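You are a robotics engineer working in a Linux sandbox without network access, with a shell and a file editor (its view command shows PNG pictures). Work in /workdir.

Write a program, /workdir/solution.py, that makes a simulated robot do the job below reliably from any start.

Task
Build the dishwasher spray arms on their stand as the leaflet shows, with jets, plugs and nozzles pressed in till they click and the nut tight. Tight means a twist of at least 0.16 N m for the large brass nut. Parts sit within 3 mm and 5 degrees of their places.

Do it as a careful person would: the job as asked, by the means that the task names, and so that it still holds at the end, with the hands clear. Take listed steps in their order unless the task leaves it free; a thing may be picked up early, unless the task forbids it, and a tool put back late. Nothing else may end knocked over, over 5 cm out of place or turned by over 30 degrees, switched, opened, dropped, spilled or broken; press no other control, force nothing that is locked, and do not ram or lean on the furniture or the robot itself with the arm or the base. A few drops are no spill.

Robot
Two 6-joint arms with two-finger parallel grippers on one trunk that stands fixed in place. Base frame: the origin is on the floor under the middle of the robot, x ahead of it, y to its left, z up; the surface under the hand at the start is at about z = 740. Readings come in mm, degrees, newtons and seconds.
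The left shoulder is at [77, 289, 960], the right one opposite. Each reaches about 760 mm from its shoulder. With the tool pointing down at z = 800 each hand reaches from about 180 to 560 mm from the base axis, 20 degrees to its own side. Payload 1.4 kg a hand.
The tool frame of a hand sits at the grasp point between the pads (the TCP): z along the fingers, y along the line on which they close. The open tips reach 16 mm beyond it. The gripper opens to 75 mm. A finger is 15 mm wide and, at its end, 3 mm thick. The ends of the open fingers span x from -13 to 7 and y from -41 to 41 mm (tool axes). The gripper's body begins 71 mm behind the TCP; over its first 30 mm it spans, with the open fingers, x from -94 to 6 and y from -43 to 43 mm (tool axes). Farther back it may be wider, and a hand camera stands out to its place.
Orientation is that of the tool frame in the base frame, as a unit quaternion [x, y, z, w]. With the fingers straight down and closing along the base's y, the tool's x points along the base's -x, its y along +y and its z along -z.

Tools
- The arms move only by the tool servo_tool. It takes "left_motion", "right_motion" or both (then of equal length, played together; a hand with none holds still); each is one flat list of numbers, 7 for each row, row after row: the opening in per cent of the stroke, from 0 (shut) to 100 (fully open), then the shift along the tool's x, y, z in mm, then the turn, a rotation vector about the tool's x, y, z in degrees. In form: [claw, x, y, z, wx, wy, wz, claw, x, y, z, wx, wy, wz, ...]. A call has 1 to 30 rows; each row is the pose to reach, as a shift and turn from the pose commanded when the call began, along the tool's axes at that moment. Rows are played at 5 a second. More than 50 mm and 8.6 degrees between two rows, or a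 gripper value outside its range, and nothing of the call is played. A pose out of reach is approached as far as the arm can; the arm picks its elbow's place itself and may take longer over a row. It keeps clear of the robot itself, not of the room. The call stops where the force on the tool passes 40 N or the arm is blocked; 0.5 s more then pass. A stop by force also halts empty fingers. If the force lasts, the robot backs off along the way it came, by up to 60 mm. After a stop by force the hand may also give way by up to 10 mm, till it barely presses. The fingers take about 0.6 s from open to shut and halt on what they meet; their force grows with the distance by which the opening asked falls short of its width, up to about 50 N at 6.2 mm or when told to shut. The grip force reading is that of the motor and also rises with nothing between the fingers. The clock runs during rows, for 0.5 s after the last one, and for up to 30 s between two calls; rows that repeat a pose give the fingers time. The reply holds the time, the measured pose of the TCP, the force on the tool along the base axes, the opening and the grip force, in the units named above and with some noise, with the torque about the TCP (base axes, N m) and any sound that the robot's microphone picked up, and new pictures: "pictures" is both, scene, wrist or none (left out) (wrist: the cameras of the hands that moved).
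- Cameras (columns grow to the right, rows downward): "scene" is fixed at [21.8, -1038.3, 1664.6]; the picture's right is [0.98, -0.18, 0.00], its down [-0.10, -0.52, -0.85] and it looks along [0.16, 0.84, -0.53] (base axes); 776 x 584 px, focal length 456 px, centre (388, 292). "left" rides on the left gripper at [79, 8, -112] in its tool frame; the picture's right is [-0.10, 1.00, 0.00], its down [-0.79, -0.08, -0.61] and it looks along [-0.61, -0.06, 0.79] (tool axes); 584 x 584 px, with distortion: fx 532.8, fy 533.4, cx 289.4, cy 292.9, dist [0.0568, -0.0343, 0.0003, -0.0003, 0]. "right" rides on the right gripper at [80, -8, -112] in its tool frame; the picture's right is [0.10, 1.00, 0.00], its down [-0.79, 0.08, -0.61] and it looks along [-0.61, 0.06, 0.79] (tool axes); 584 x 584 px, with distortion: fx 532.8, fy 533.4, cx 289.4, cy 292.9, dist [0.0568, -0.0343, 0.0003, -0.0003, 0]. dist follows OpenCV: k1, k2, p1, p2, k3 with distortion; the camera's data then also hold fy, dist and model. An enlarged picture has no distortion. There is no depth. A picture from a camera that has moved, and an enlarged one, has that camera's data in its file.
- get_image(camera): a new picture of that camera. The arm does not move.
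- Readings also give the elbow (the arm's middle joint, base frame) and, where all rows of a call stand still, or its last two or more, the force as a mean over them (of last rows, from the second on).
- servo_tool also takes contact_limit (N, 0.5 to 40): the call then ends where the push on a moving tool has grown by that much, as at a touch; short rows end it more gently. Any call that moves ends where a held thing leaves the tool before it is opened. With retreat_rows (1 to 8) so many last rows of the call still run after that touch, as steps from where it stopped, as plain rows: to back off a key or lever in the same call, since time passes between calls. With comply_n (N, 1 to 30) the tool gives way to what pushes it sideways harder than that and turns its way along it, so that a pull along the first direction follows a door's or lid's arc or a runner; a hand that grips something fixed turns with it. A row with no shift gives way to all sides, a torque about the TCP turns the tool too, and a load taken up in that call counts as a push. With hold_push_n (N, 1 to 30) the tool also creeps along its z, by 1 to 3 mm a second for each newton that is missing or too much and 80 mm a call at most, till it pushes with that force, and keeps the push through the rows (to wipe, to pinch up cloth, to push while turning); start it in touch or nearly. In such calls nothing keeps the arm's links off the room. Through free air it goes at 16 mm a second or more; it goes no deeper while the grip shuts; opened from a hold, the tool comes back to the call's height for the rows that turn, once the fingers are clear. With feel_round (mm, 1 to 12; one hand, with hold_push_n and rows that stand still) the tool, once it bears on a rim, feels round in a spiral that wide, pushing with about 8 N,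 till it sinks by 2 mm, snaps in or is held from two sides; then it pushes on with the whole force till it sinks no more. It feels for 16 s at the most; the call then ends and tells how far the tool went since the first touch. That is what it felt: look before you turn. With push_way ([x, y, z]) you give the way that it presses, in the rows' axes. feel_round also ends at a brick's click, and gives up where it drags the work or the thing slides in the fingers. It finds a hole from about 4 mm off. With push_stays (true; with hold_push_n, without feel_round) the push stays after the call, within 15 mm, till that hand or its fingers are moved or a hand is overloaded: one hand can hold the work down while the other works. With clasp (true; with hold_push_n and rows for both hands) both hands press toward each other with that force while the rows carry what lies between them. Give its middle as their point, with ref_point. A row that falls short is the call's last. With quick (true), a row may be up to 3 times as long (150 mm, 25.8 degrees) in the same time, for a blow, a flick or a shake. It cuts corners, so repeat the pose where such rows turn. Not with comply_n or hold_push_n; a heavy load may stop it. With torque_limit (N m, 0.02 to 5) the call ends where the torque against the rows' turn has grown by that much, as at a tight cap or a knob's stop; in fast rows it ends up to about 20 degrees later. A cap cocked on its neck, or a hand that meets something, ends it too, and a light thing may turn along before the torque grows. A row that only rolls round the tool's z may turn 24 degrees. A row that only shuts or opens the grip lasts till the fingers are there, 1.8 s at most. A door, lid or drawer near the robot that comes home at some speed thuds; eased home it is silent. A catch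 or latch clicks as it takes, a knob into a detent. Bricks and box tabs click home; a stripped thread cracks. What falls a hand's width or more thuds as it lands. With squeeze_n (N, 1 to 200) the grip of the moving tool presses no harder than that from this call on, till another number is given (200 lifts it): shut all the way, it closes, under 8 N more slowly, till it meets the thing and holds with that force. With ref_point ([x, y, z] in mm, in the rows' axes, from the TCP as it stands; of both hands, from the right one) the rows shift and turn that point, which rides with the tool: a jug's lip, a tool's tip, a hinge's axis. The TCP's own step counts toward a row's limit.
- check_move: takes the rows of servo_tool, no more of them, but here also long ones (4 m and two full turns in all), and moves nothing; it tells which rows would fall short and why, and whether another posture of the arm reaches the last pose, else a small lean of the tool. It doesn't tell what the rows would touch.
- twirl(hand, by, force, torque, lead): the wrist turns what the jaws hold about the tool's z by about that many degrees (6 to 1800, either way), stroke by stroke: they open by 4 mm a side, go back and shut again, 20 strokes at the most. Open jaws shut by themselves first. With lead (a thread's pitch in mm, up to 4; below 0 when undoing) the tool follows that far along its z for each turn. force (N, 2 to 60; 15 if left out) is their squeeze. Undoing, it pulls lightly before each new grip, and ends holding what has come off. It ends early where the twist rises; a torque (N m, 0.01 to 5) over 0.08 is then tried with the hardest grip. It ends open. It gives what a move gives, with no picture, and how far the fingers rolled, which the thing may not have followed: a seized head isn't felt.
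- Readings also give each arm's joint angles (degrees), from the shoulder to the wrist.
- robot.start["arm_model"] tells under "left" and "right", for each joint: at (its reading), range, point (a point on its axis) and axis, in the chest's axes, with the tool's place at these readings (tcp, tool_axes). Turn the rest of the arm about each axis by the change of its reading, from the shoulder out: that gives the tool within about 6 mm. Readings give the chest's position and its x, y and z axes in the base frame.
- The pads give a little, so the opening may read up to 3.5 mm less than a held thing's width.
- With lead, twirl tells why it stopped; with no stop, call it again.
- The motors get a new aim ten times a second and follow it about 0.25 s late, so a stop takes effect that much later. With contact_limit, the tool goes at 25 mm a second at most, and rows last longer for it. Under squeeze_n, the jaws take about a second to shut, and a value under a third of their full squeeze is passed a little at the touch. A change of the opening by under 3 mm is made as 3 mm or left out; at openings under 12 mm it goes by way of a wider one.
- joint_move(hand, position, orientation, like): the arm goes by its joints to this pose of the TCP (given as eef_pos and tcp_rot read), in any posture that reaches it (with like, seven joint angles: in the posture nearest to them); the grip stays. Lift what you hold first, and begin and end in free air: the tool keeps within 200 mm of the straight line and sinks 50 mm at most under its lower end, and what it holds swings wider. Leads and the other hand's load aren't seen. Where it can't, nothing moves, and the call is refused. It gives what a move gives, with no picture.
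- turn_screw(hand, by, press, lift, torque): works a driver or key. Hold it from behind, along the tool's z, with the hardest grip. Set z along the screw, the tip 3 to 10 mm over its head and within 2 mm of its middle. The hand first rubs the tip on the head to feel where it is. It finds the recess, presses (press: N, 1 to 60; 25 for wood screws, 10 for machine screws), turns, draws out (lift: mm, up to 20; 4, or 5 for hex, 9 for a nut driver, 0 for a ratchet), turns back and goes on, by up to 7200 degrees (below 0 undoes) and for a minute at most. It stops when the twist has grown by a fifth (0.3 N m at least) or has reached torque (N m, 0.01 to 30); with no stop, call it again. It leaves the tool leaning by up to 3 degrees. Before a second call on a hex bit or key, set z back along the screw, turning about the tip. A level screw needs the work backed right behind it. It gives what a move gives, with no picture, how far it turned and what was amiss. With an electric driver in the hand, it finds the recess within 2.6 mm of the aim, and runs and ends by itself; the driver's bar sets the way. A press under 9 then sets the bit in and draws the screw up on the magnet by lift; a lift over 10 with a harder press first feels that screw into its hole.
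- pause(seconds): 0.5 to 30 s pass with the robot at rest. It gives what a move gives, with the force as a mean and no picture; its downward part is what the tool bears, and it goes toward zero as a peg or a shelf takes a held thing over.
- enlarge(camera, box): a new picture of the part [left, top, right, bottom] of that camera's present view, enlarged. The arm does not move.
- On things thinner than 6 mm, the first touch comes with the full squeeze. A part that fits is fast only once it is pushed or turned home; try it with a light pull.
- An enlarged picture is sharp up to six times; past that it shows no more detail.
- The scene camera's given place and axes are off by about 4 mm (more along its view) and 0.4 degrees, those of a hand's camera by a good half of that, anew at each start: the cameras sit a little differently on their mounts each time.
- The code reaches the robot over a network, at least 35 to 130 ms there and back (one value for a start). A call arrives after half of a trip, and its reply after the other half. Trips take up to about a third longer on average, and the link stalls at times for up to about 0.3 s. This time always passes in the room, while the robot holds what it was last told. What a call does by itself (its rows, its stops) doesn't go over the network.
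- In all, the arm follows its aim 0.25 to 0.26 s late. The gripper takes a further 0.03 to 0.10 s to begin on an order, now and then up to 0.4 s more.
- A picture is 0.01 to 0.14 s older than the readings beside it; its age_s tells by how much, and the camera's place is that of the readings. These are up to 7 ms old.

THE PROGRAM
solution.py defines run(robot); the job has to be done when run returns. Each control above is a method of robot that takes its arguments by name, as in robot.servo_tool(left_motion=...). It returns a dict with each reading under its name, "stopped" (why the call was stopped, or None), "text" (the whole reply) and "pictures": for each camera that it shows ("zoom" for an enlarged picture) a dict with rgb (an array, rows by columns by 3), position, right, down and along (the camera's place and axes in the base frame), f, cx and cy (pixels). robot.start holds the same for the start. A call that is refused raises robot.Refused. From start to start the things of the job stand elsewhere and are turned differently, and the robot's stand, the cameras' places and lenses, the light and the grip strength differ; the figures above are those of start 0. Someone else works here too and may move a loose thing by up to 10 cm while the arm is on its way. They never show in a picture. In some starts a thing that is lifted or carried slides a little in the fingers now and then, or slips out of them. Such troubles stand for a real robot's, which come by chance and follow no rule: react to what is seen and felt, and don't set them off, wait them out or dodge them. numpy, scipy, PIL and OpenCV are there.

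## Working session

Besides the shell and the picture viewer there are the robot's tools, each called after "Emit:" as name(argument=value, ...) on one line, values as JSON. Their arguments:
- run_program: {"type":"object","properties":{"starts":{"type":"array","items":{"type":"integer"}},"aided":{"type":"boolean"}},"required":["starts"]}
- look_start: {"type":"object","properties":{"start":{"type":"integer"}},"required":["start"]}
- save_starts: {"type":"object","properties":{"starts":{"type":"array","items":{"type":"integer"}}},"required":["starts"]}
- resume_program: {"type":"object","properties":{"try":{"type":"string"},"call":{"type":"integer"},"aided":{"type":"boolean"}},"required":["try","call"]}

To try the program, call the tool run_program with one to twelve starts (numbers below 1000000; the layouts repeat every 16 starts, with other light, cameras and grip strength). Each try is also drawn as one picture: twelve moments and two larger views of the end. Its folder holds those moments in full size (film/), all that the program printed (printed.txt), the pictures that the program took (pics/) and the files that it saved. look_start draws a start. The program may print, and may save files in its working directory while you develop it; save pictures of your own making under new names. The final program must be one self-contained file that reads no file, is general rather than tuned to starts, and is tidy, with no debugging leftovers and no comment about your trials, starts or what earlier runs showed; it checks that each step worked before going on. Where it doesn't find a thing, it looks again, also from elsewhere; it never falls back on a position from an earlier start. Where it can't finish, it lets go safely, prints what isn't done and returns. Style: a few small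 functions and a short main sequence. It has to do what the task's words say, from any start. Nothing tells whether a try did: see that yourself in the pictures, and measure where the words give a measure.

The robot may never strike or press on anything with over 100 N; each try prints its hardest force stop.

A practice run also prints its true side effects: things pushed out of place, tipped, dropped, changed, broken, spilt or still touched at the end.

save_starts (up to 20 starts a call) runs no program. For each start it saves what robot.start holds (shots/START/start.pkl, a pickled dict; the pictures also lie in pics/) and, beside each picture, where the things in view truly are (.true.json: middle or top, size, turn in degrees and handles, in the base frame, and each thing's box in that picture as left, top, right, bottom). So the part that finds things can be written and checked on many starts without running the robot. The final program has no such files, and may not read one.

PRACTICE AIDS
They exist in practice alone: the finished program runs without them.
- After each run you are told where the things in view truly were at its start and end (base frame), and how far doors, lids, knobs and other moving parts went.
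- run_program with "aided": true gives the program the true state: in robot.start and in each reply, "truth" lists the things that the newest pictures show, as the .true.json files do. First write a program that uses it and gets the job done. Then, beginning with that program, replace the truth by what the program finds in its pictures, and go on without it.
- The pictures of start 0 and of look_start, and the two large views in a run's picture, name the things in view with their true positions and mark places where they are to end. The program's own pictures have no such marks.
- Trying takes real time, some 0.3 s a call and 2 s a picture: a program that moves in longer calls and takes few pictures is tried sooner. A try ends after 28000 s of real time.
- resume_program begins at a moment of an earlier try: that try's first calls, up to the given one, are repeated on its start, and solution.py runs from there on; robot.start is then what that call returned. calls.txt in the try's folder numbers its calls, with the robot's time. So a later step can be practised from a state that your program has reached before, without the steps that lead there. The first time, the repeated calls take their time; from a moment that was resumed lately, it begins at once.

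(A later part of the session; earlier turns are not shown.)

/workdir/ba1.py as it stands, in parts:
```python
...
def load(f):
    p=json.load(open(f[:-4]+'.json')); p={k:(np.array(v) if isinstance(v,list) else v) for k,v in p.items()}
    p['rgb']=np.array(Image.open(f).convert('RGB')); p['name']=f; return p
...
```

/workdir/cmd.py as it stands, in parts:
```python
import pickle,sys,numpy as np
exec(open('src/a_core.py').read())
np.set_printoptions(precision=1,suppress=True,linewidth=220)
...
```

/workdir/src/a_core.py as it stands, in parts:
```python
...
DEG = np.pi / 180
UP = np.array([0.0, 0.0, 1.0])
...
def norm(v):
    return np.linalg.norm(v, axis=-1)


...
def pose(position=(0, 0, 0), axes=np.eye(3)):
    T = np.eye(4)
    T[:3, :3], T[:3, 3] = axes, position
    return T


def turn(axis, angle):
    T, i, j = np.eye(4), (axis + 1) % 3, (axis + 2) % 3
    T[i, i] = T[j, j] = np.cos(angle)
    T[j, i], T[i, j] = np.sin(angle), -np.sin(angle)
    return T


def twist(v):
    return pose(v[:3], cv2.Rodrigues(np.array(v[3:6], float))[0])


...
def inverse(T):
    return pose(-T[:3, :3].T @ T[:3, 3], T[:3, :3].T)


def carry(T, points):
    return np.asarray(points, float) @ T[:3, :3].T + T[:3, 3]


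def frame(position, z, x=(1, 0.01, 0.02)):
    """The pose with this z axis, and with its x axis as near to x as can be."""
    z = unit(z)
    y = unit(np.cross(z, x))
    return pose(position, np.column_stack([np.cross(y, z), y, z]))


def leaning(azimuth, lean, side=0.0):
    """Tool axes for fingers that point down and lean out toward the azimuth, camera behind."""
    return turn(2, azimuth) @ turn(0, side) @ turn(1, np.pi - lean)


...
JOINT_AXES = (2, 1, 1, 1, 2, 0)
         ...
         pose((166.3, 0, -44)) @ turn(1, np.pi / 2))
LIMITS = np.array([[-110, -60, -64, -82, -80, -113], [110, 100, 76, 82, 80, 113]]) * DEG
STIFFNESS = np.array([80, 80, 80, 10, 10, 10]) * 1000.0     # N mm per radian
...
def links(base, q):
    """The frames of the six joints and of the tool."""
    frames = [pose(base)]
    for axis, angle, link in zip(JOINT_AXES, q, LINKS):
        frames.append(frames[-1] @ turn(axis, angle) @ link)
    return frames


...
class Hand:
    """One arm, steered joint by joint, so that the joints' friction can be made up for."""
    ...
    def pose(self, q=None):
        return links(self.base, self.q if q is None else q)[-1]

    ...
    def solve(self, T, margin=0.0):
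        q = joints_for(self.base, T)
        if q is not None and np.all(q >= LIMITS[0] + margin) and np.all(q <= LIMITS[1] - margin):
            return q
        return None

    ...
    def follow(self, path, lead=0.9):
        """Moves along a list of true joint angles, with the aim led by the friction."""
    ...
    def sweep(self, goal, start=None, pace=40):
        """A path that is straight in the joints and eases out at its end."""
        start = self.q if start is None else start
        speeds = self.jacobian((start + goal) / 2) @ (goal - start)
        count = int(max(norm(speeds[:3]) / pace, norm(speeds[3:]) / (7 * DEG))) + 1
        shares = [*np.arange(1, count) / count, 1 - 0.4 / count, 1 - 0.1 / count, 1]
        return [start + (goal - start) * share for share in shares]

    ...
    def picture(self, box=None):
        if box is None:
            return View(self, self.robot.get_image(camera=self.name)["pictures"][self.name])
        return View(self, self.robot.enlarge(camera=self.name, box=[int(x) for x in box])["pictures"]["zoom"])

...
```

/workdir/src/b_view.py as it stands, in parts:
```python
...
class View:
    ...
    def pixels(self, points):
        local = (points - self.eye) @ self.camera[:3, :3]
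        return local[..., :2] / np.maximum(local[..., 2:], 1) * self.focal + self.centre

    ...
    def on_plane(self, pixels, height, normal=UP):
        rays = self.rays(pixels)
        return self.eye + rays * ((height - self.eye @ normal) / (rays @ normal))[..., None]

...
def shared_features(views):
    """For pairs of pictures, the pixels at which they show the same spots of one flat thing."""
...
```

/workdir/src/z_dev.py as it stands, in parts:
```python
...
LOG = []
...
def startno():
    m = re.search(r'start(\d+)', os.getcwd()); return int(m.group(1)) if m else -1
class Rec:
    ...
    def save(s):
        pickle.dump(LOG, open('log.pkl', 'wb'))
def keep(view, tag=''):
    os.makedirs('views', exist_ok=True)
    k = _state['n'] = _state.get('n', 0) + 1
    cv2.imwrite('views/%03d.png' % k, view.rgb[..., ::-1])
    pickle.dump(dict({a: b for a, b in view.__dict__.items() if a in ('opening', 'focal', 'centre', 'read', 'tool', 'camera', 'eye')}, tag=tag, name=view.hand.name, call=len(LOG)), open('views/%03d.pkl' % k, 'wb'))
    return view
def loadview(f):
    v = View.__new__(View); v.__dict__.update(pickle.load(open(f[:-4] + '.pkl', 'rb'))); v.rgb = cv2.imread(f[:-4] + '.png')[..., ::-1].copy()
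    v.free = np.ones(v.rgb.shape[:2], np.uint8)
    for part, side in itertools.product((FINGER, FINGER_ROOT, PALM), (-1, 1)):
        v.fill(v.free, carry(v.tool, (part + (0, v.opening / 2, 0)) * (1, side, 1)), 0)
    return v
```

```bash
cd /workdir; cat > ov.py <<'E'
import sys,glob
exec(open('src/a_core.py').read()); exec(open('src/b_view.py').read()); exec(open('src/z_dev.py').read())
d=sys.argv[1]; kind=sys.argv[2]; things=pickle.load(open(d+'/things.pkl','rb'))
ims=[]
for f in sorted(glob.glob(d+'/views/*.png')):
    v=loadview(f)
    k=v.tag if isinstance(v.tag,str) else v.tag['name']
    if not re.search(kind,k): continue
    im=v.rgb.copy()
    for t in things:
        p=v.pixels(np.array(t['centre']))
        if abs(p).max()<2000: cv2.drawMarker(im,tuple(int(x) for x in p),(255,0,255),cv2.MARKER_CROSS,14,1)
    cs=cv2.findContours(v.free,cv2.RETR_LIST,cv2.CHAIN_APPROX_NONE)[0]
    cv2.drawContours(im,cs,-1,(0,255,0),1)
    cv2.putText(im,f[-7:-4]+' '+k+(' t%d'%v.tag.get('tilt',0) if not isinstance(v.tag,str) else ''),(5,25),0,0.8,(255,255,0),2)
    ims.append(cv2.resize(im,(int(sys.argv[3]),)*2,interpolation=cv2.INTER_AREA))
c=int(sys.argv[4])
while len(ims)%c: ims.append(ims[0]*0)
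cv2.imwrite('v/m.png',np.vstack([np.hstack(ims[i:i+c]) for i in range(0,len(ims),c)])[...,::-1])
E
python ov.py runs/007_start0 'jet|plug|ring|spacer|nut|nozzle|arm' 330 5
```

```text
(no output)
```

View /workdir/v/m.png

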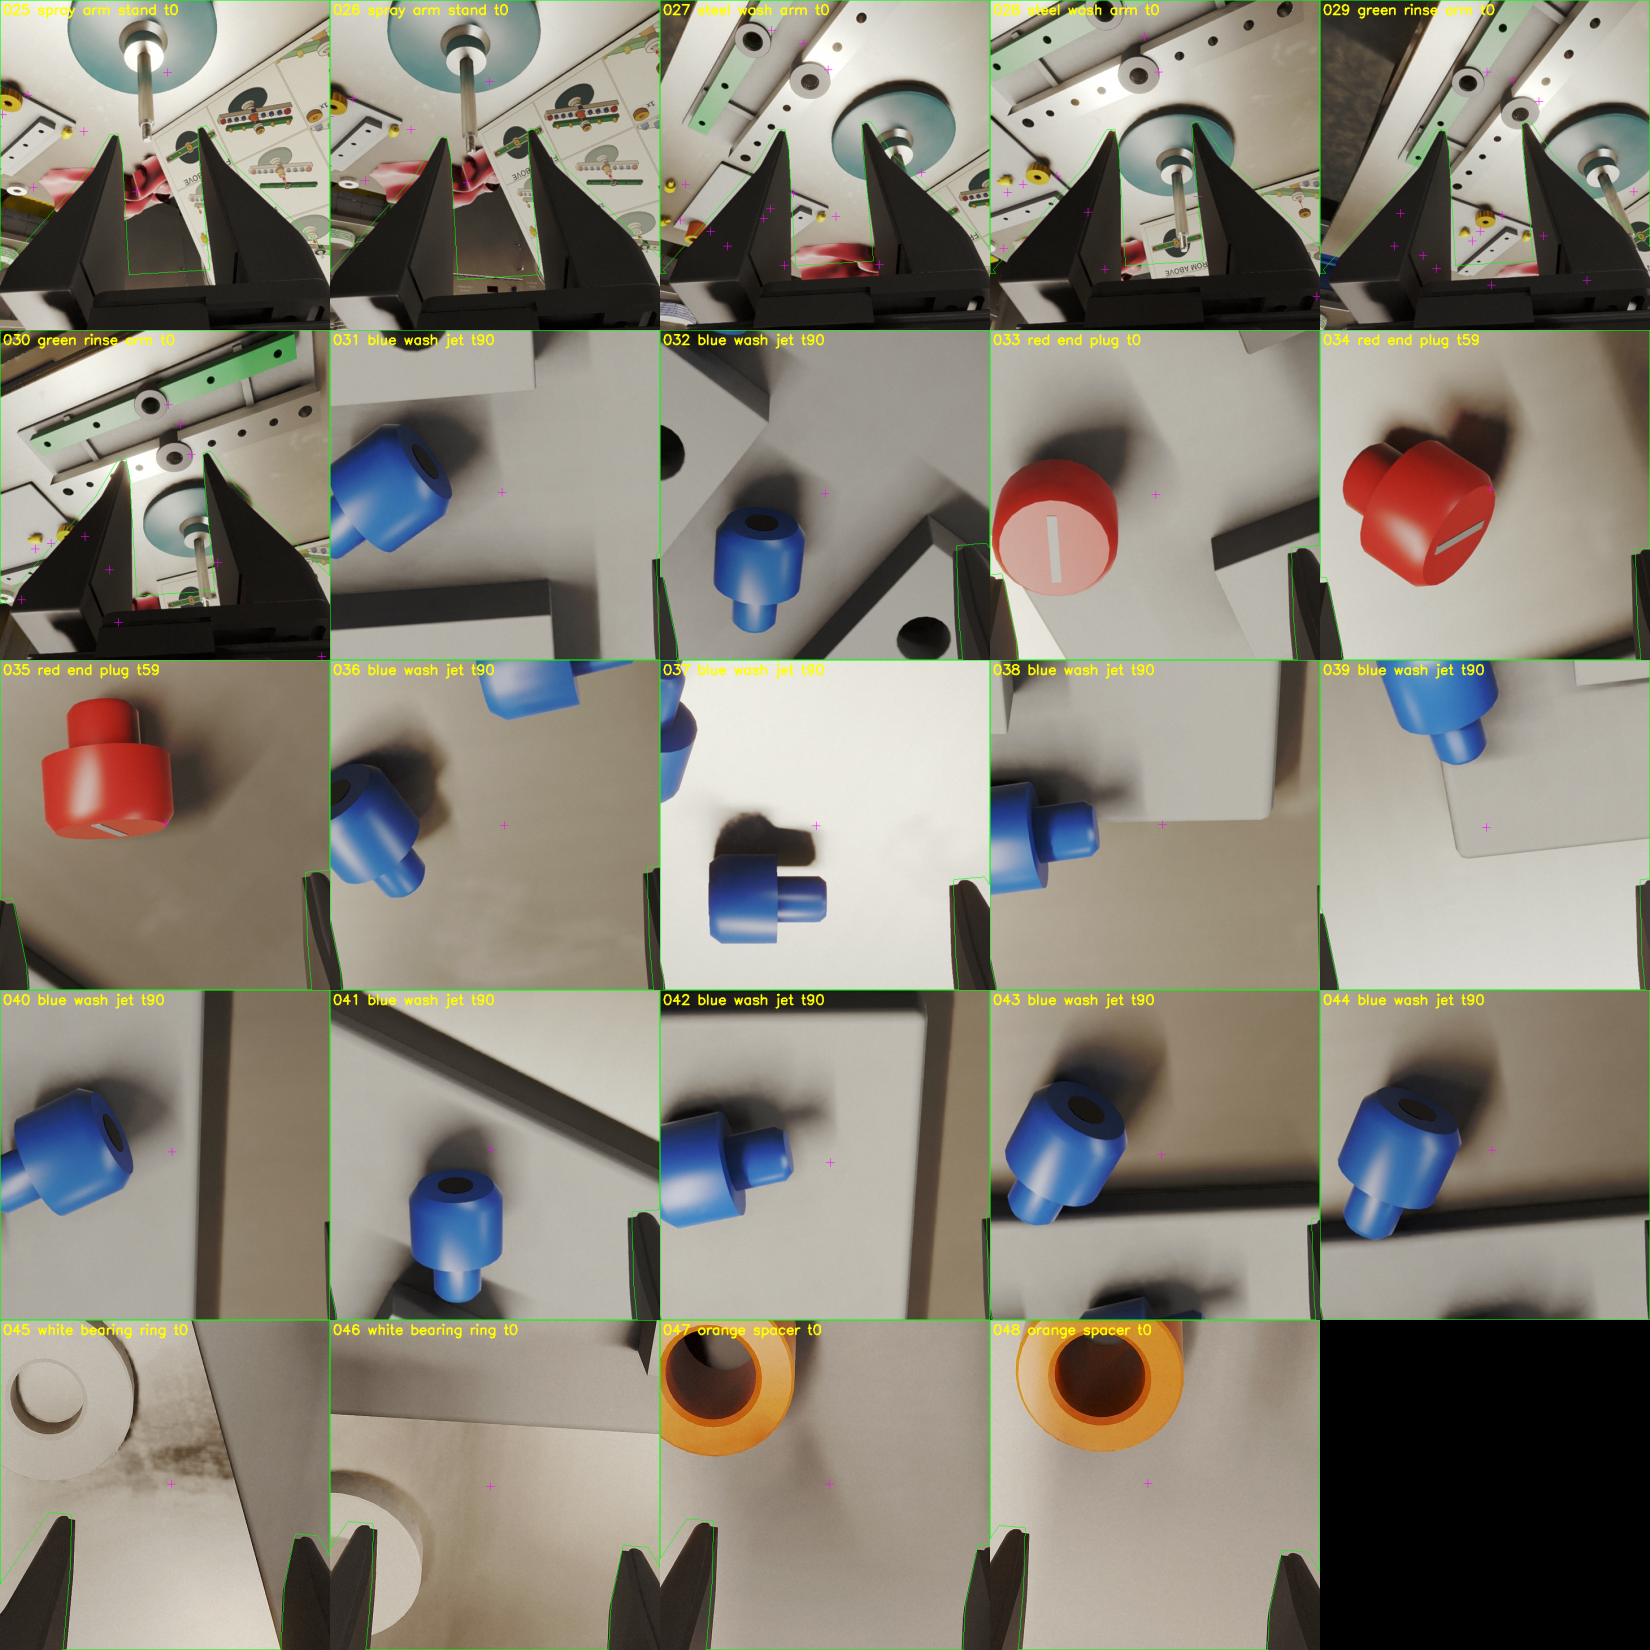

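```bash
cd /workdir; python ov.py runs/007_start0 'leaf|survey' 330 5; cp v/m.png v/m1.png;  python ov.py runs/007_start3 'jet|plug|ring|spacer|nut|nozzle' 270 6
```

```text
(no output)
```

View /workdir/v/m1.png

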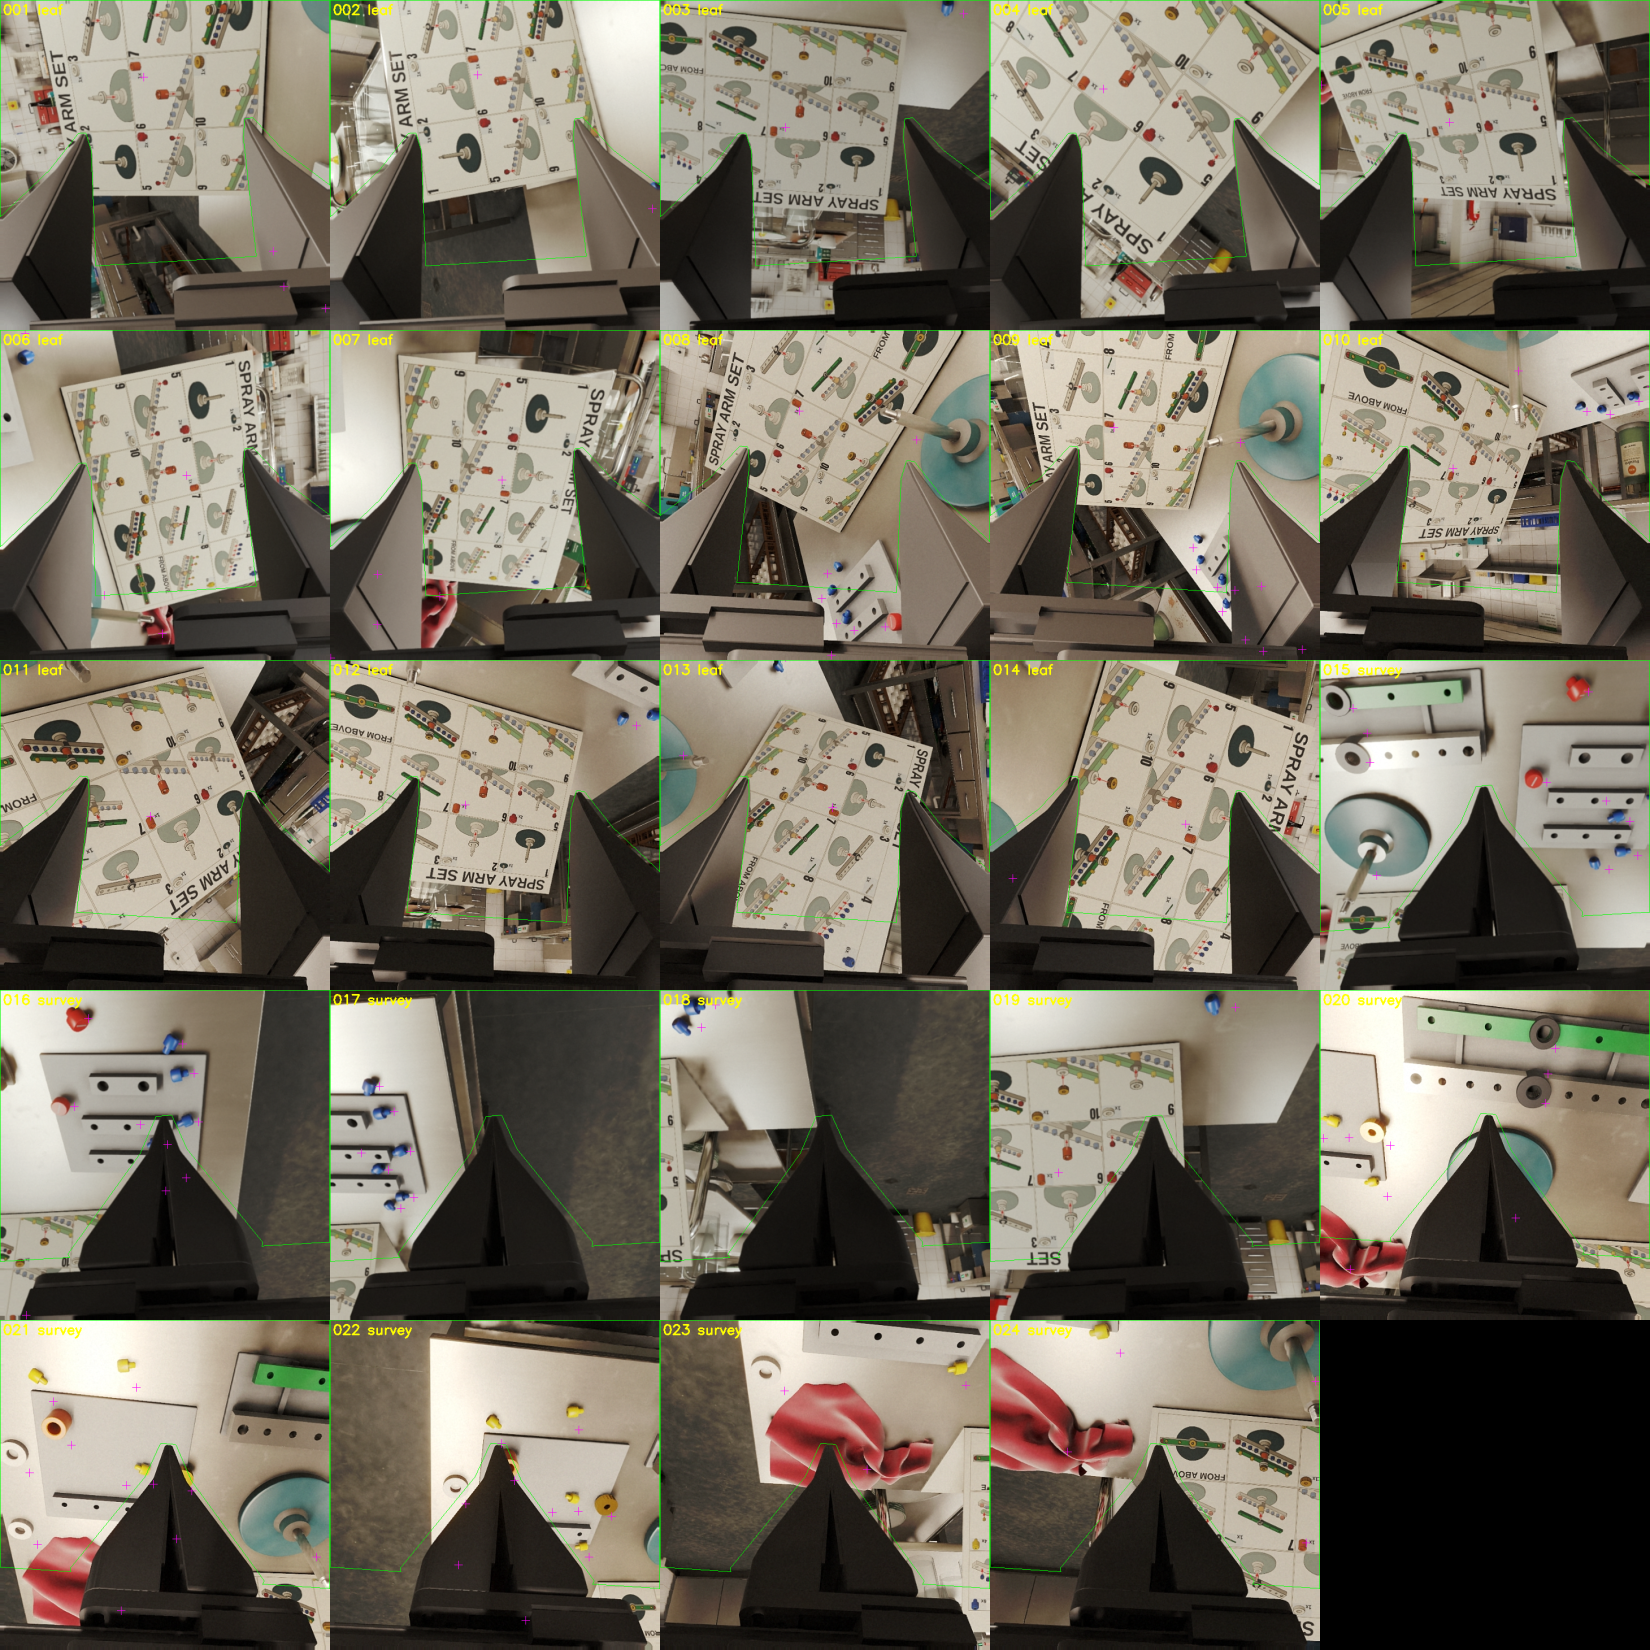

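View /workdir/v/m.png

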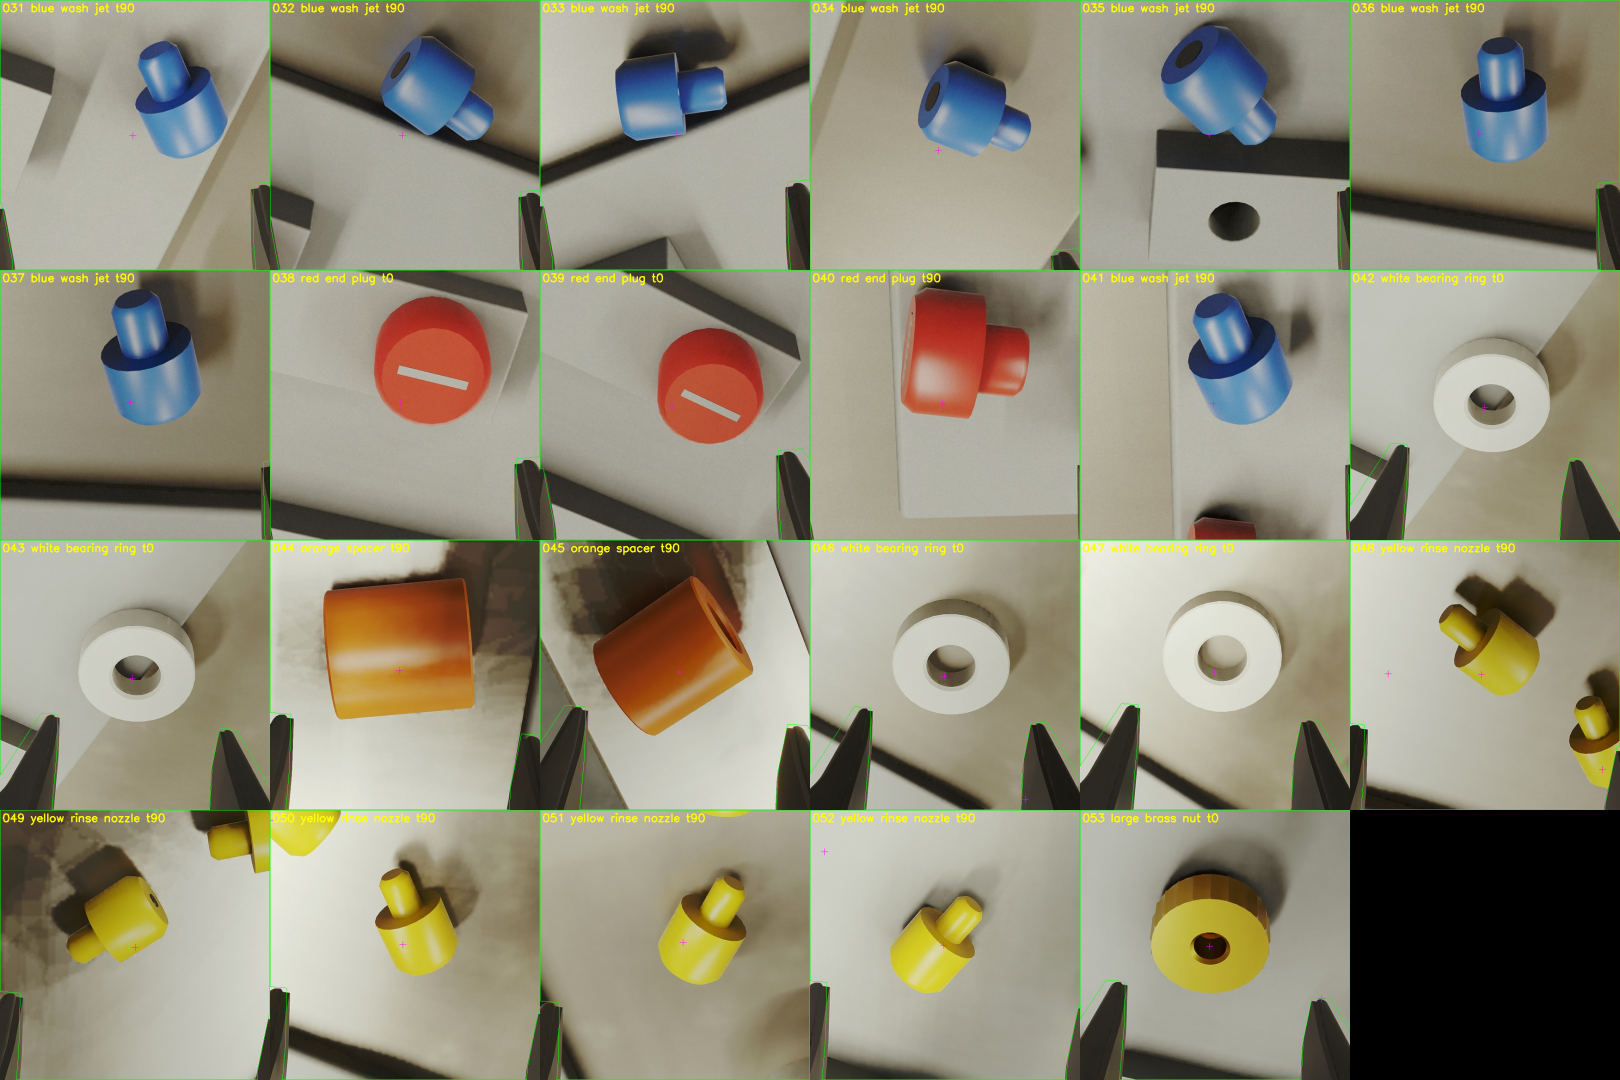

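```bash
cd /workdir; cat ba2.py; echo ------; cat e2.py | head -60; python - <<'E'
import pickle
for t in pickle.load(open('/workdir/runs/007_start0/things.pkl','rb')): print(t)
E
```

```text
from ba1 import *
L=pickle.load(open('runs/004_start15/log.pkl','rb'))
M0=inv(mk(*pose(L[0][2],'left')))@camT(L[0][2]['pictures']['left'])
def ex(v): return mk(v[:3],Rot.from_rotvec(v[3:],degrees=True).as_matrix())
def grav(q):
    C=chain('left',q); pts=[(C[2][:3,3]*.5+C[1][:3,3]*.5,1.2,2),(C[2][:3,3]*.5+C[3][:3,3]*.5,1.0,3),(C[4][:3,3],.45,4),((C[6]@[-44,0,-130,1])[:3],.4,5),((C[6]@[-30,0,-90,1])[:3],.7,6)]
    return np.array([sum(np.cross((p-C[j][:3,3])/1000,[0,0,-9.81*m])@C[j][:3,AXES[j]] for p,m,n in pts if j<n) for j in range(6)])
def gn(f,v,it=8):
    for i in range(it):
        r=f(v); J=np.array([(f(v+1e-3*e)-r)/1e-3 for e in np.eye(len(v))]).T
        w=1/np.sqrt(1+(r/(2 if i>3 else 30))**2)
        v=v-np.linalg.lstsq(J*w[:,None],r*w,rcond=None)[0]
    return v
for run in sys.argv[1:]:
    X0,S,obs=pickle.load(open(run+'_obs.pkl','rb'))
    obs=[o for o in obs if o['leaf'] is not None or len(o['hole'][0])>3]
    for o in obs: o['q']=ik('left',o['T']@inv(M0)); o['g']=grav(o['q'])
    def scene(v):
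        X=X0+v[9:].reshape(-1,3); return X,v[:9]
    def res1(o,T,X,pl):
        if o['hole'] is not None: return (prj(T,X[o['hole'][0]])-o['hole'][1]).ravel()*533
        S2=S@ex(pl[3:9])
        d=np.c_[o['leaf'][0],np.ones(len(o['leaf'][0]))]@S2[:3,:3].T
        n=turn(2,np.radians(pl[1]))[:3,:3]@turn(1,np.radians(20+pl[0]))[:3,0]; P=S2[:3,3]+d*((np.array([700+pl[2],0,800])-S2[:3,3])@n/(d@n))[:,None]
        return (prj(T,P)-o['leaf'][1]).ravel()*533*.5
    def cam(o,v,mode):
        q=o['q']+np.radians(v[:6])
        if mode>0: q=q+np.radians(v[18:24])*o['g']
        if mode>1: q=q+np.radians(v[24:30])*np.tanh(o['g']/.05)
        return fk('left',q)@M
    v=np.zeros(39+X0.size)
    for mode in range(3):
        def f(v):
            global M
            M=M0@ex(v[6:12])
            X,pl=scene(v[30:]); return np.concatenate([res1(o,cam(o,v,mode),X,pl) for o in obs]+[v[:6]/3,v[6:9]/3,v[9:12]/1,v[12:18],v[18:30]/3,v[33:36]/4,v[36:39]/.4,v[39:]/4])
        v=gn(f,v); f(v)
        X,pl=scene(v[30:]); e=[np.sqrt(np.mean(res1(o,cam(o,v,mode),X,pl)**2)) for o in obs]
        print(run,mode,'rms',np.median(e).round(2),np.percentile(e,90).round(2),'off',v[:6],'mount',v[6:12],'\n k',v[18:24],'b',v[24:30],'pl',pl,'dX',np.median(X-X0,0))
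    print(np.array(e))
    print(X.round(1).tolist())
    for o in obs:
        if o['leaf'] is not None and run=='005_start15':
            rr=least_squares(lambda w:res1(o,fk('left',o['q']+np.radians(w))@M,X,pl),v[:6])
            print(o['name'][:3],np.degrees(o['q']).round(),'dq',rr.x,'rms',np.sqrt(np.mean(rr.fun**2)).round(2),'g',o['g'][1:].round(1))
------
def play(rb,h,cmd,qs,claw=100,**kw):
    T0=fk(h,cmd[h]); rows=[]
    for q in qs:
        D=inv(T0)@fk(h,q); rows+=[claw,*D[:3,3],*rv(D)]
    o=rb.servo_tool(**{h+'_motion':[float(x) for x in rows]},**kw)
    o['qc']=np.array(qs); o['h']=h
    cmd[h]=np.array(qs[-1])
    return o
def path(h,a,b):
    for n in range(1,29):
        qs=[a+(b-a)*i/n for i in range(n+1)]; Ts=[fk(h,q) for q in qs]
        Ds=[inv(x)@y for x,y in zip(Ts,Ts[1:])]
        if all(np.linalg.norm(D[:3,3])<40 and np.linalg.norm(rv(D))<7.5 for D in Ds): return qs[1:]
def clear(h,q):
    T=fk(h,q)
    for p in [(0,0,16),(-94,40,-71),(-94,-40,-71),(105,0,-105),(-90,0,-150)]:
        x=T@np.r_[p,1]
        if x[2]<800 or (np.hypot(x[0]-518,x[1]+52)<90 and x[2]<920) or (x[0]>620 and -150<x[1]<350) or x[0]<170 or x[1]*SIDE[h]<-150: return False
    return True
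def run(robot):
    rb=Rec(robot); rng=np.random.default_rng(1)
    cmd={h:ik(h,mk(*pose(robot.start,h))) for h in SIDE}
    try:
        for b in [[250,95,450,250],[170,250,320,380],[310,230,480,390],[470,240,620,380]]: rb.enlarge(camera='scene',box=b)
        for h in SIDE:
            home=cmd[h].copy(); n=0
            while n<36:
                tg={'left':[[450,290,760],[360,40,770],[720,90,850]],'right':[[520,-290,760],[360,-40,770],[720,30,850]]}[h][n%3]
                R=frame(rng.uniform(-110,110) ,rng.uniform(-35,55),rng.uniform(-35,35))
                d=R@unit([-0.5,0,0.86]); c=np.array(tg)-d*rng.uniform(240,380)
                if n%3==2 and d[0]<0.6: continue
                q=ik(h,mk(c-R@[79,0,-112],R))
                if not ok(q,5) or q[2]<-1: continue
                qs=path(h,cmd[h],q)
                if qs is None or not all(clear(h,x) for x in qs): continue
                o=play(rb,h,cmd,qs+[q]*2,pictures='wrist'); n+=1
                if o['stopped']: print(o['stopped'])
                if n%3==0:
                    for k in range(3):
                        s=rng.choice([-1,1],6)*np.radians([2,2,2,4,4,4])
                        play(rb,h,cmd,[q+s*.5,q+s,q+s,q+s]); play(rb,h,cmd,[q+s*.5,q,q,q])
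                    o=play(rb,h,cmd,[q,q,q],pictures='wrist')
            qs=path(h,cmd[h],home); play(rb,h,cmd,qs)
    finally: rb.save()
{'name': 'spray arm stand', 'centre': [532.0, -80.0, 812.0], 'size': [156.0, 156.0, 145.0], 'yaw': 69.0, 'tilt': 0, 'foot_top_z': [740.0, 885.0]}
{'name': 'white bearing ring', 'centre': [462.0, -483.0, 745.0], 'size': [36.0, 36.0, 10.0], 'yaw': -6.0, 'tilt': 0, 'foot_top_z': [740.0, 750.0]}
{'name': 'steel wash arm', 'centre': [388.0, -60.0, 765.0], 'size': [300.0, 40.0, 22.0], 'yaw': -90.0, 'tilt': 0, 'foot_top_z': [754.0, 776.0]}
{'name': 'orange spacer', 'centre': [407.0, -417.0, 763.0], 'size': [28.0, 28.0, 30.0], 'yaw': 139.0, 'tilt': 0, 'foot_top_z': [748.0, 778.0]}
{'name': 'green rinse arm', 'centre': [325.0, -60.0, 762.0], 'size': [270.0, 32.0, 16.0], 'yaw': -90.0, 'tilt': 0, 'foot_top_z': [754.0, 770.0]}
{'name': 'white bearing ring', 'centre': [596.0, -492.0, 745.0], 'size': [36.0, 36.0, 10.0], 'yaw': -46.0, 'tilt': 0, 'foot_top_z': [740.0, 750.0]}
{'name': 'blue wash jet', 'centre': [502.0, 267.0, 756.0], 'size': [16.0, 16.0, 21.0], 'yaw': -151.0, 'tilt': 90, 'foot_top_z': [746.0, 766.0]}
{'name': 'red end plug', 'centre': [433.0, 153.0, 758.0], 'size': [22.0, 22.0, 21.0], 'yaw': -26.0, 'tilt': 0, 'foot_top_z': [748.0, 769.0]}
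{'name': 'red end plug', 'centre': [332.0, 195.0, 750.0], 'size': [22.0, 22.0, 21.0], 'yaw': 69.0, 'tilt': 59, 'foot_top_z': [733.0, 767.0]}
{'name': 'yellow rinse nozzle', 'centre': [335.0, -339.0, 747.0], 'size': [14.0, 14.0, 20.0], 'yaw': 101.0, 'tilt': 90, 'foot_top_z': [740.0, 754.0]}
{'name': 'yellow rinse nozzle', 'centre': [359.0, -438.0, 747.0], 'size': [14.0, 14.0, 20.0], 'yaw': 58.0, 'tilt': 90, 'foot_top_z': [740.0, 754.0]}
{'name': 'yellow rinse nozzle', 'centre': [562.0, -270.0, 755.0], 'size': [14.0, 14.0, 20.0], 'yaw': -163.0, 'tilt': 90, 'foot_top_z': [746.0, 763.0]}
{'name': 'yellow rinse nozzle', 'centre': [463.0, -312.0, 755.0], 'size': [14.0, 14.0, 20.0], 'yaw': 164.0, 'tilt': 90, 'foot_top_z': [746.0, 763.0]}
{'name': 'large brass nut', 'centre': [471.0, -257.0, 755.0], 'size': [32.0, 32.0, 15.0], 'yaw': 147.0, 'tilt': 0, 'foot_top_z': [748.0, 763.0]}
{'name': 'arm rest board', 'centre': [358.0, -60.0, 747.0], 'size': [310.0, 100.0, 14.0], 'yaw': -90.0, 'tilt': 0, 'foot_top_z': [740.0, 754.0]}
{'name': 'wash jet board', 'centre': [471.0, 233.0, 750.0], 'size': [200.0, 190.0, 20.0], 'yaw': -93.0, 'tilt': 0, 'foot_top_z': [740.0, 760.0]}
{'name': 'spray arm leaflet', 'centre': [755.0, 11.0, 873.0], 'size': [420.0, 193.0, 265.0], 'yaw': -88.0, 'tilt': 0, 'foot_top_z': [740.0, 1005.0]}
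{'name': 'rinse nozzle board', 'centre': [470.0, -350.0, 750.0], 'size': [200.0, 190.0, 20.0], 'yaw': -90.0, 'tilt': 0, 'foot_top_z': [740.0, 760.0]}
{'name': 'blue wash jet', 'centre': [600.0, 256.0, 748.0], 'size': [16.0, 16.0, 21.0], 'yaw': 111.0, 'tilt': 90, 'foot_top_z': [738.0, 758.0]}
{'name': 'blue wash jet', 'centre': [566.0, 290.0, 756.0], 'size': [16.0, 16.0, 21.0], 'yaw': -176.0, 'tilt': 90, 'foot_top_z': [746.0, 766.0]}
{'name': 'blue wash jet', 'centre': [468.0, 311.0, 756.0], 'size': [16.0, 16.0, 21.0], 'yaw': -156.0, 'tilt': 90, 'foot_top_z': [746.0, 766.0]}
{'name': 'blue wash jet', 'centre': [401.0, 307.0, 756.0], 'size': [16.0, 16.0, 21.0], 'yaw': -170.0, 'tilt': 90, 'foot_top_z': [746.0, 766.0]}
{'name': 'blue wash jet', 'centre': [368.0, 296.0, 748.0], 'size': [16.0, 16.0, 21.0], 'yaw': -42.0, 'tilt': 90, 'foot_top_z': [740.0, 756.0]}
{'name': 'wine red napkin', 'centre': [743.0, -356.0, 757.0], 'corners': [[728.0, -226.0, 743.0], [612.0, -442.0, 741.0], [811.0, -494.0, 755.0], [833.0, -303.0, 749.0]], 'top_z': 799.0, 'own_corners': [[700.0, -250.0, 741.0], [833.0, -303.0, 749.0], [785.0, -470.0, 741.0], [631.0, -415.0, 741.0]], 'lies_open': 0.38}
```

```bash
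cd /workdir; cat > dl.py <<'E'
import sys,glob
for _f in ('a_core','b_view','c_fit','z_dev'):
    try: exec(open('/workdir/src/%s.py'%_f).read())
    except FileNotFoundError: pass
class FakeRobot: pass
def fakehands(n=0):
    r=FakeRobot(); r.start=pickle.load(open('/workdir/shots/%d/start.pkl'%(n%16),'rb'))
    return {k:Hand(r,k) for k in('left','right')}
def loadrun(d):
    H=fakehands(int(d.split('start')[1].strip('/')))
    V=[loadview(f) for f in sorted(glob.glob(d+'/views/*.png'))]
    for v in V: v.hand=H[v.name]
    try:
        for h,(o,m) in zip(H.values(),pickle.load(open(d+'/cal.pkl','rb'))): h.offsets,h.mount=o,m
    except FileNotFoundError: pass
    return H,V
def tile(ims,c,s,out='v/m.png'):
    ims=[cv2.resize(i,(s,s),interpolation=cv2.INTER_AREA) for i in ims]
    while len(ims)%c: ims.append(ims[0]*0)
    cv2.imwrite(out,np.vstack([np.hstack(ims[i:i+c]) for i in range(0,len(ims),c)])[...,::-1])
def gn(f,v,it=8,sc=2):
    for i in range(it):
        r=f(v); J=np.array([(f(v+1e-4*e)-r)/1e-4 for e in np.eye(len(v))]).T
        w=1/np.sqrt(1+(r/(sc if i>2 else 30))**2)
        v=v-np.linalg.lstsq(J*w[:,None],r*w,rcond=None)[0]
    return v
def grav(h,q):
    C=links(h.base,q); pts=[(C[2][:3,3]*.5+C[1][:3,3]*.5,1.2,2),(C[2][:3,3]*.5+C[3][:3,3]*.5,1.0,3),(C[4][:3,3],.45,4),((C[6]@[-44,0,-130,1])[:3],.4,5),((C[6]@[-30,0,-90,1])[:3],.7,6)]
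    return np.array([sum(np.cross((p-C[j][:3,3])/1000,[0,0,-9.81*m])@C[j][:3,JOINT_AXES[j]] for p,m,n in pts if j<n) for j in range(6)])
E
cat > an1.py <<'E'
exec(open('dl.py').read())
d=sys.argv[1]
H,V=loadrun(d); V=[v for v in V if v.tag=='leaf']
pairs=shared_features(V)
leaf=[t for t in pickle.load(open(d+'/things.pkl','rb')) if 'leaflet' in t['name']][0]; print(leaf)
def plane(x):
    normal = (turn(2, x[1] * 0.1) @ turn(1, 0.5 + x[0] * 0.1))[:3, 0]
    return normal @ (760, 100, 850) + x[2] * 50, normal
def res(x): return np.concatenate([(b.pixels(a.on_plane(pa,*plane(x)))-pb).ravel() for a,pa,b,pb in pairs])
for v in V: v.g=grav(v.hand,v.read); v.c0=v.camera.copy()
def setcam(v,C): v.camera=C; v.eye=C[:3,3]
def free(x):
    for v,w in zip(V,x[3:].reshape(-1,6)): setcam(v,v.c0@twist(w*[1,1,1,DEG,DEG,DEG]))
    return np.r_[res(x),x[3:]*0.05]
x=gn(free,np.zeros(3+6*len(V)),8,1); r=free(x); print('free',np.sqrt(np.mean(r**2)),np.median(abs(r)))
print(x[3:].reshape(-1,6))
for mode in range(5):
    def f(x):
        for h,p in zip(H.values(),x[3:27].reshape(2,12)):
            M=h.given_mount@twist(p[6:]*[1,1,1,DEG,DEG,DEG])
            for v in V:
                if v.hand is h:
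                    q=v.read+p[:6]*DEG
                    if mode in(1,3): q=q+x[27:33]*DEG*v.g/[1,8,5,2,1,.2]
                    if mode in(2,3): q=q+x[33:39]*DEG*np.tanh(v.g/.02)
                    if mode in(4,): q=q+x[27:33]*DEG*v.read
                    setcam(v,h.pose(q)@M)
        return np.r_[res(x),x[3:27]/np.tile([.5,.7,.7,2.5,2.5,2.5,2,2,2,.3,.3,.3],2)*5,x[27:]*2]
    x=gn(f,np.zeros(39)); r=f(x)[:-36]; print(mode,np.sqrt(np.mean(r**2)).round(2),np.median(abs(r)).round(2),'\n',x[3:27].reshape(2,12),x[27:],plane(x)[0]-plane(x)[1]@leaf['centre'])
E
python an1.py runs/007_start0; python an1.py runs/007_start3
```

```text
{'name': 'spray arm leaflet', 'centre': [755.0, 11.0, 873.0], 'size': [420.0, 193.0, 265.0], 'yaw': -88.0, 'tilt': 0, 'foot_top_z': [740.0, 1005.0]}
free 0.3111350563303835 0.16223311949039498
[[ 0.6   2.68 -0.61  0.44 -0.13  0.93]
 [ 0.06 -1.44 -0.28  0.2  -0.12  0.76]
 [ 1.7  -0.11 -0.35  0.14 -0.37  0.42]
 [-0.15 -1.75 -1.47  0.17 -0.28  0.75]
 [ 0.16  0.08  0.21  0.14 -0.48  0.45]
 [ 0.5  -2.95 -0.54 -0.46 -0.13  0.53]
 [ 0.31 -0.33  0.22 -0.59 -0.41  0.67]
 [-0.29 -1.63  0.66 -0.25 -0.16  0.95]
 [-0.09 -0.4  -0.58 -0.33  0.13  0.85]
 [-0.94  1.39  0.71  0.3   0.34  0.64]
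 [-1.1   0.78 -0.68  0.08 -0.19  0.57]
 [-2.13 -1.8  -1.44  0.05  0.29  0.8 ]
 [ 0.4  -2.16  0.93  0.15 -0.31  0.29]
 [-0.51  0.97  1.93  0.09 -0.16  0.92]]
0 1.63 0.9 
 [[-0.96  0.47  0.18 -0.94 -2.66 -1.42 -0.04 -2.87  1.3  -0.22 -0.01 -0.9 ]
 [-2.54  0.41  0.55  4.39  0.78 -2.21 -4.96  8.28  6.22  1.06 -0.11 -0.05]] [0. 0. 0. 0. 0. 0. 0. 0. 0. 0. 0. 0.] -20.104105372608444
1 1.35 0.77 
 [[-0.95 -1.17  1.96 -1.25 -2.91 -1.44  0.47 -4.44  5.02 -0.2  -0.02 -0.31]
 [-2.19 -0.89  1.85  4.19  1.13 -1.66 -6.52  5.29 10.53  0.95  0.04  0.7 ]] [0.   0.42 0.2  0.12 1.6  0.4  0.   0.   0.   0.   0.   0.  ] -24.191104106170997
2 1.38 0.77 
 [[-1.16 -0.02 -0.08 -0.66 -2.7  -1.52 -0.12 -7.12  4.41 -0.65 -0.02 -0.82]
 [-2.67  0.02  0.14  4.8   0.85 -2.14 -6.16  3.28  7.23  0.58 -0.02 -0.01]] [-0.    0.    0.   -0.    0.    0.    0.    0.01  0.86 -0.27  0.2   0.15] -20.61646381932195
3 1.22 0.74 
 [[-1.48 -0.11  0.08 -0.66 -2.77 -2.15  0.18 -4.22  2.94 -0.25 -0.29 -0.09]
 [-2.41  0.07 -0.04  5.11  0.95 -1.63 -5.78  5.94  5.25  0.87  0.09  0.35]] [-0.    0.8  -0.1   0.55  1.24  1.65  0.   -1.95  2.1  -0.29  0.18 -0.59] -28.347895127523913
4 1.41 0.88 
 [[-1.61  2.06  0.9  -1.59 -2.78 -1.33  0.99 -1.36  2.71 -0.28  0.02 -0.88]
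 [-1.86  1.94  1.54  3.3   1.16 -1.33 -6.18  6.63  7.11  0.74  0.07  0.42]] [-1.02 -0.96 -0.68 -0.24 -0.66 -0.14  0.    0.    0.    0.    0.    0.  ] -21.504270206949627
{'name': 'spray arm leaflet', 'centre': [806.0, 236.0, 873.0], 'size': [420.0, 193.0, 265.0], 'yaw': -89.0, 'tilt': 0, 'foot_top_z': [740.0, 1005.0]}
free 0.3196697815192956 0.16370065525481436
[[ 1.68  0.14  0.08  0.05 -0.16  0.47]
 [-1.55 -2.35 -1.19 -0.28  0.09  0.55]
 [-1.13 -0.31  0.26  0.03  0.16  0.06]
 [-1.23 -1.9  -0.4  -0.16  0.16  0.53]
 [-0.62 -0.68 -0.99  0.17  0.1   0.47]
 [-0.44 -2.81  0.26 -0.19 -0.02  0.09]
 [-0.75 -0.4  -0.31 -0.25 -0.13  0.36]
 [-2.7  -0.99  0.94  0.01  0.1   0.67]
 [-1.39 -0.36 -1.23 -0.15  0.18  0.4 ]
 [-0.4  -0.96 -0.17  0.11  0.08  0.25]
 [-0.79 -0.48  0.14 -0.19 -0.28  0.25]
 [-1.54 -0.34 -2.4   0.13  0.15  0.39]
 [ 0.83 -1.99 -0.45 -0.12 -0.09  0.08]
 [ 0.9  -3.94  3.34 -0.34 -0.18  0.3 ]]
0 1.49 0.88 
 [[ 0.55  0.33  0.41  0.94  0.59  1.16 -1.71 -3.67 11.77 -0.06 -0.23 -0.01]
 [ 0.64 -0.06  1.51 -1.79 -0.29 -1.56 -4.72 -0.36 17.63  0.53  0.07  0.44]] [0. 0. 0. 0. 0. 0. 0. 0. 0. 0. 0. 0.] -18.977387352512125
1 1.07 0.65 
 [[ 0.47 -0.61  2.78  0.05  0.25  0.17 -0.22 -7.17 16.45 -0.2  -0.4  -0.01]
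 [ 0.78 -0.8   3.17 -1.95  0.05 -1.38 -7.38 -2.16 24.35  0.65  0.38  0.07]] [ 0.    0.12 -0.02 -0.12  1.58  0.52  0.    0.    0.    0.    0.    0.  ] -20.409560388010988
2 1.15 0.7 
 [[ 0.11  0.14 -0.07  0.7   0.52  1.02 -3.9  -9.4  10.57 -0.67  0.04  0.05]
 [ 0.31 -0.23  0.7  -1.43 -0.3  -2.01 -6.56 -6.19 12.26 -0.04  0.04  0.68]] [ 0.    0.    0.    0.   -0.    0.   -0.   -0.44  1.3  -0.01  0.23  0.13] -18.654851044196022
3 0.9 0.57 
 [[-0.25  0.06  0.17  0.31  0.38  0.32 -4.03 -6.08 10.18 -0.24 -0.02  0.  ]
 [ 0.66 -0.1  -0.12 -0.67 -0.23 -1.93 -5.66 -1.5  13.32  0.46  0.03  0.9 ]] [-0.    0.66 -0.38  0.31  1.47  2.7  -0.   -2.04  3.55 -0.19  0.17 -0.94] -24.702543855617535
4 1.2 0.74 
 [[ 0.5   0.71  0.96 -0.28  0.4   0.83 -0.27 -3.97 11.06 -0.12 -0.3  -0.01]
 [ 0.48  0.07  2.8  -3.59  0.1  -1.72 -6.2  -2.04 18.03  0.4   0.07  0.04]] [-0.05  0.19  0.64  0.75 -0.08 -0.13  0.    0.    0.    0.    0.    0.  ] -16.9875016474071
```

```bash
cd /workdir; sed -i 's/LIMITS = np.array(\[\[-110, -60, -64,/LIMITS = np.array([[-110, -60, -50,/' src/a_core.py
cat > src/x2.py <<'E'
def looking(hand, eye, target, roll):
    camera = frame(eye, np.subtract(target, eye), np.cross(UP, np.subtract(target, eye))) @ turn(2, roll) @ turn(0, -0.17)
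    return hand.solve(camera @ inverse(hand.mount), 2 * DEG)

def leaflet_poses(hand, target):
    out = []
    for x, y, z, roll in ((300, 60, 1120, 0), (330, 260, 1100, 75), (420, 160, 1030, -40), (330, -20, 1020, -80), (430, 10, 1120, 45), (360, 330, 1000, 0), (260, 160, 1060, 100), (400, 230, 1150, -90)):
        for shrink in (1, 0.8, 0.6, 0.3):
            q = looking(hand, (x, hand.side * y, z), target, roll * hand.side * shrink * DEG)
            if q is not None and hand.pose(q)[2, 3] > 915:
                out.append(q); break
    return sorted(out, key=lambda q: q[5])

CLOUD = np.array([(0,40,16),(0,-40,16),(-94,43,-71),(-94,-43,-71),(105,0,-105),(-90,0,-150),(0,0,-166)])
def okpose(h, q, stand):
    p = carry(h.pose(q), CLOUD)
    if p[:,2].min() < 835 or p[:,0].min() < 150 or (p[:,1]*h.side).min() < -200: return False
    if np.any((norm(p[:,:2]-stand[:2]) < 100) & (p[:,2] < 925)): return False
    if np.any((p[:,0] > stand[0]+90+(p[:,2]-740)*0.5) & (abs(p[:,1]-stand[1]-100) < 290)) or p[:,0].max() > 700: return False
    return True

def run(robot):
    rb = Rec(robot, 1500)
    try:
        hands = [Hand(rb, n) for n in ('left', 'right')]
        stand = np.array([t for t in robot.start['truth'] if 'stand' in t['name']][0]['centre'])
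        park = {h: h.solve(pose((250, 440 * h.side, 1000)) @ leaning(0.5 * h.side, 0)) for h in hands}
        hands[1].follow(hands[1].sweep(park[hands[1]]))
        rng = np.random.default_rng(startno())
        for h in hands:
            for q in leaflet_poses(h, (760, 110, 860)):
                h.follow(h.sweep(q)); keep(h.picture(), 'leaf')
            n = 0
            for attempt in range(20000):
                if n == 34: break
                kind = n % 4
                tg = np.array([stand + (225, 100, 50), stand + (-60, 330 * h.side, -60), stand + (-130, 0, -50), stand + (-60, 300 * h.side, -60)][kind])
                R = turn(2, rng.uniform(-120, 120) * DEG) @ leaning(0, rng.uniform(-50, 70) * DEG, rng.uniform(-35, 35) * DEG)
                C = R @ h.mount; d = (C @ turn(0, 0.2))[:3, 2]
                if (kind == 0 and d[0] < 0.6) or (kind and d[2] > -0.55): continue
                q = h.solve(pose(tg - d * rng.uniform(270, 400), C[:3, :3]) @ inverse(h.mount), 3 * DEG)
                if q is None or not okpose(h, q, stand): continue
                path = h.sweep(q)
                if not all(okpose(h, x, stand) for x in path[1:]): continue
                h.follow(path); keep(h.picture(), 'leaf2' if kind == 0 else 'table'); n += 1
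            up = h.q.copy(); up[1] -= 15 * DEG
            h.follow(h.sweep(up)[:-3] + h.sweep(park[h], up))
        things = {}
        for n, k, o in LOG:
            for t in o.get('truth', []): things[t['name'], tuple(t['centre'])] = t
        pickle.dump(list(things.values()), open('things.pkl', 'wb'))
    finally:
        rb.save()
E
cat src/a_core.py src/b_view.py src/z_dev.py src/x2.py > solution.py; python -c "import solution"
```

```text
(no output)
```

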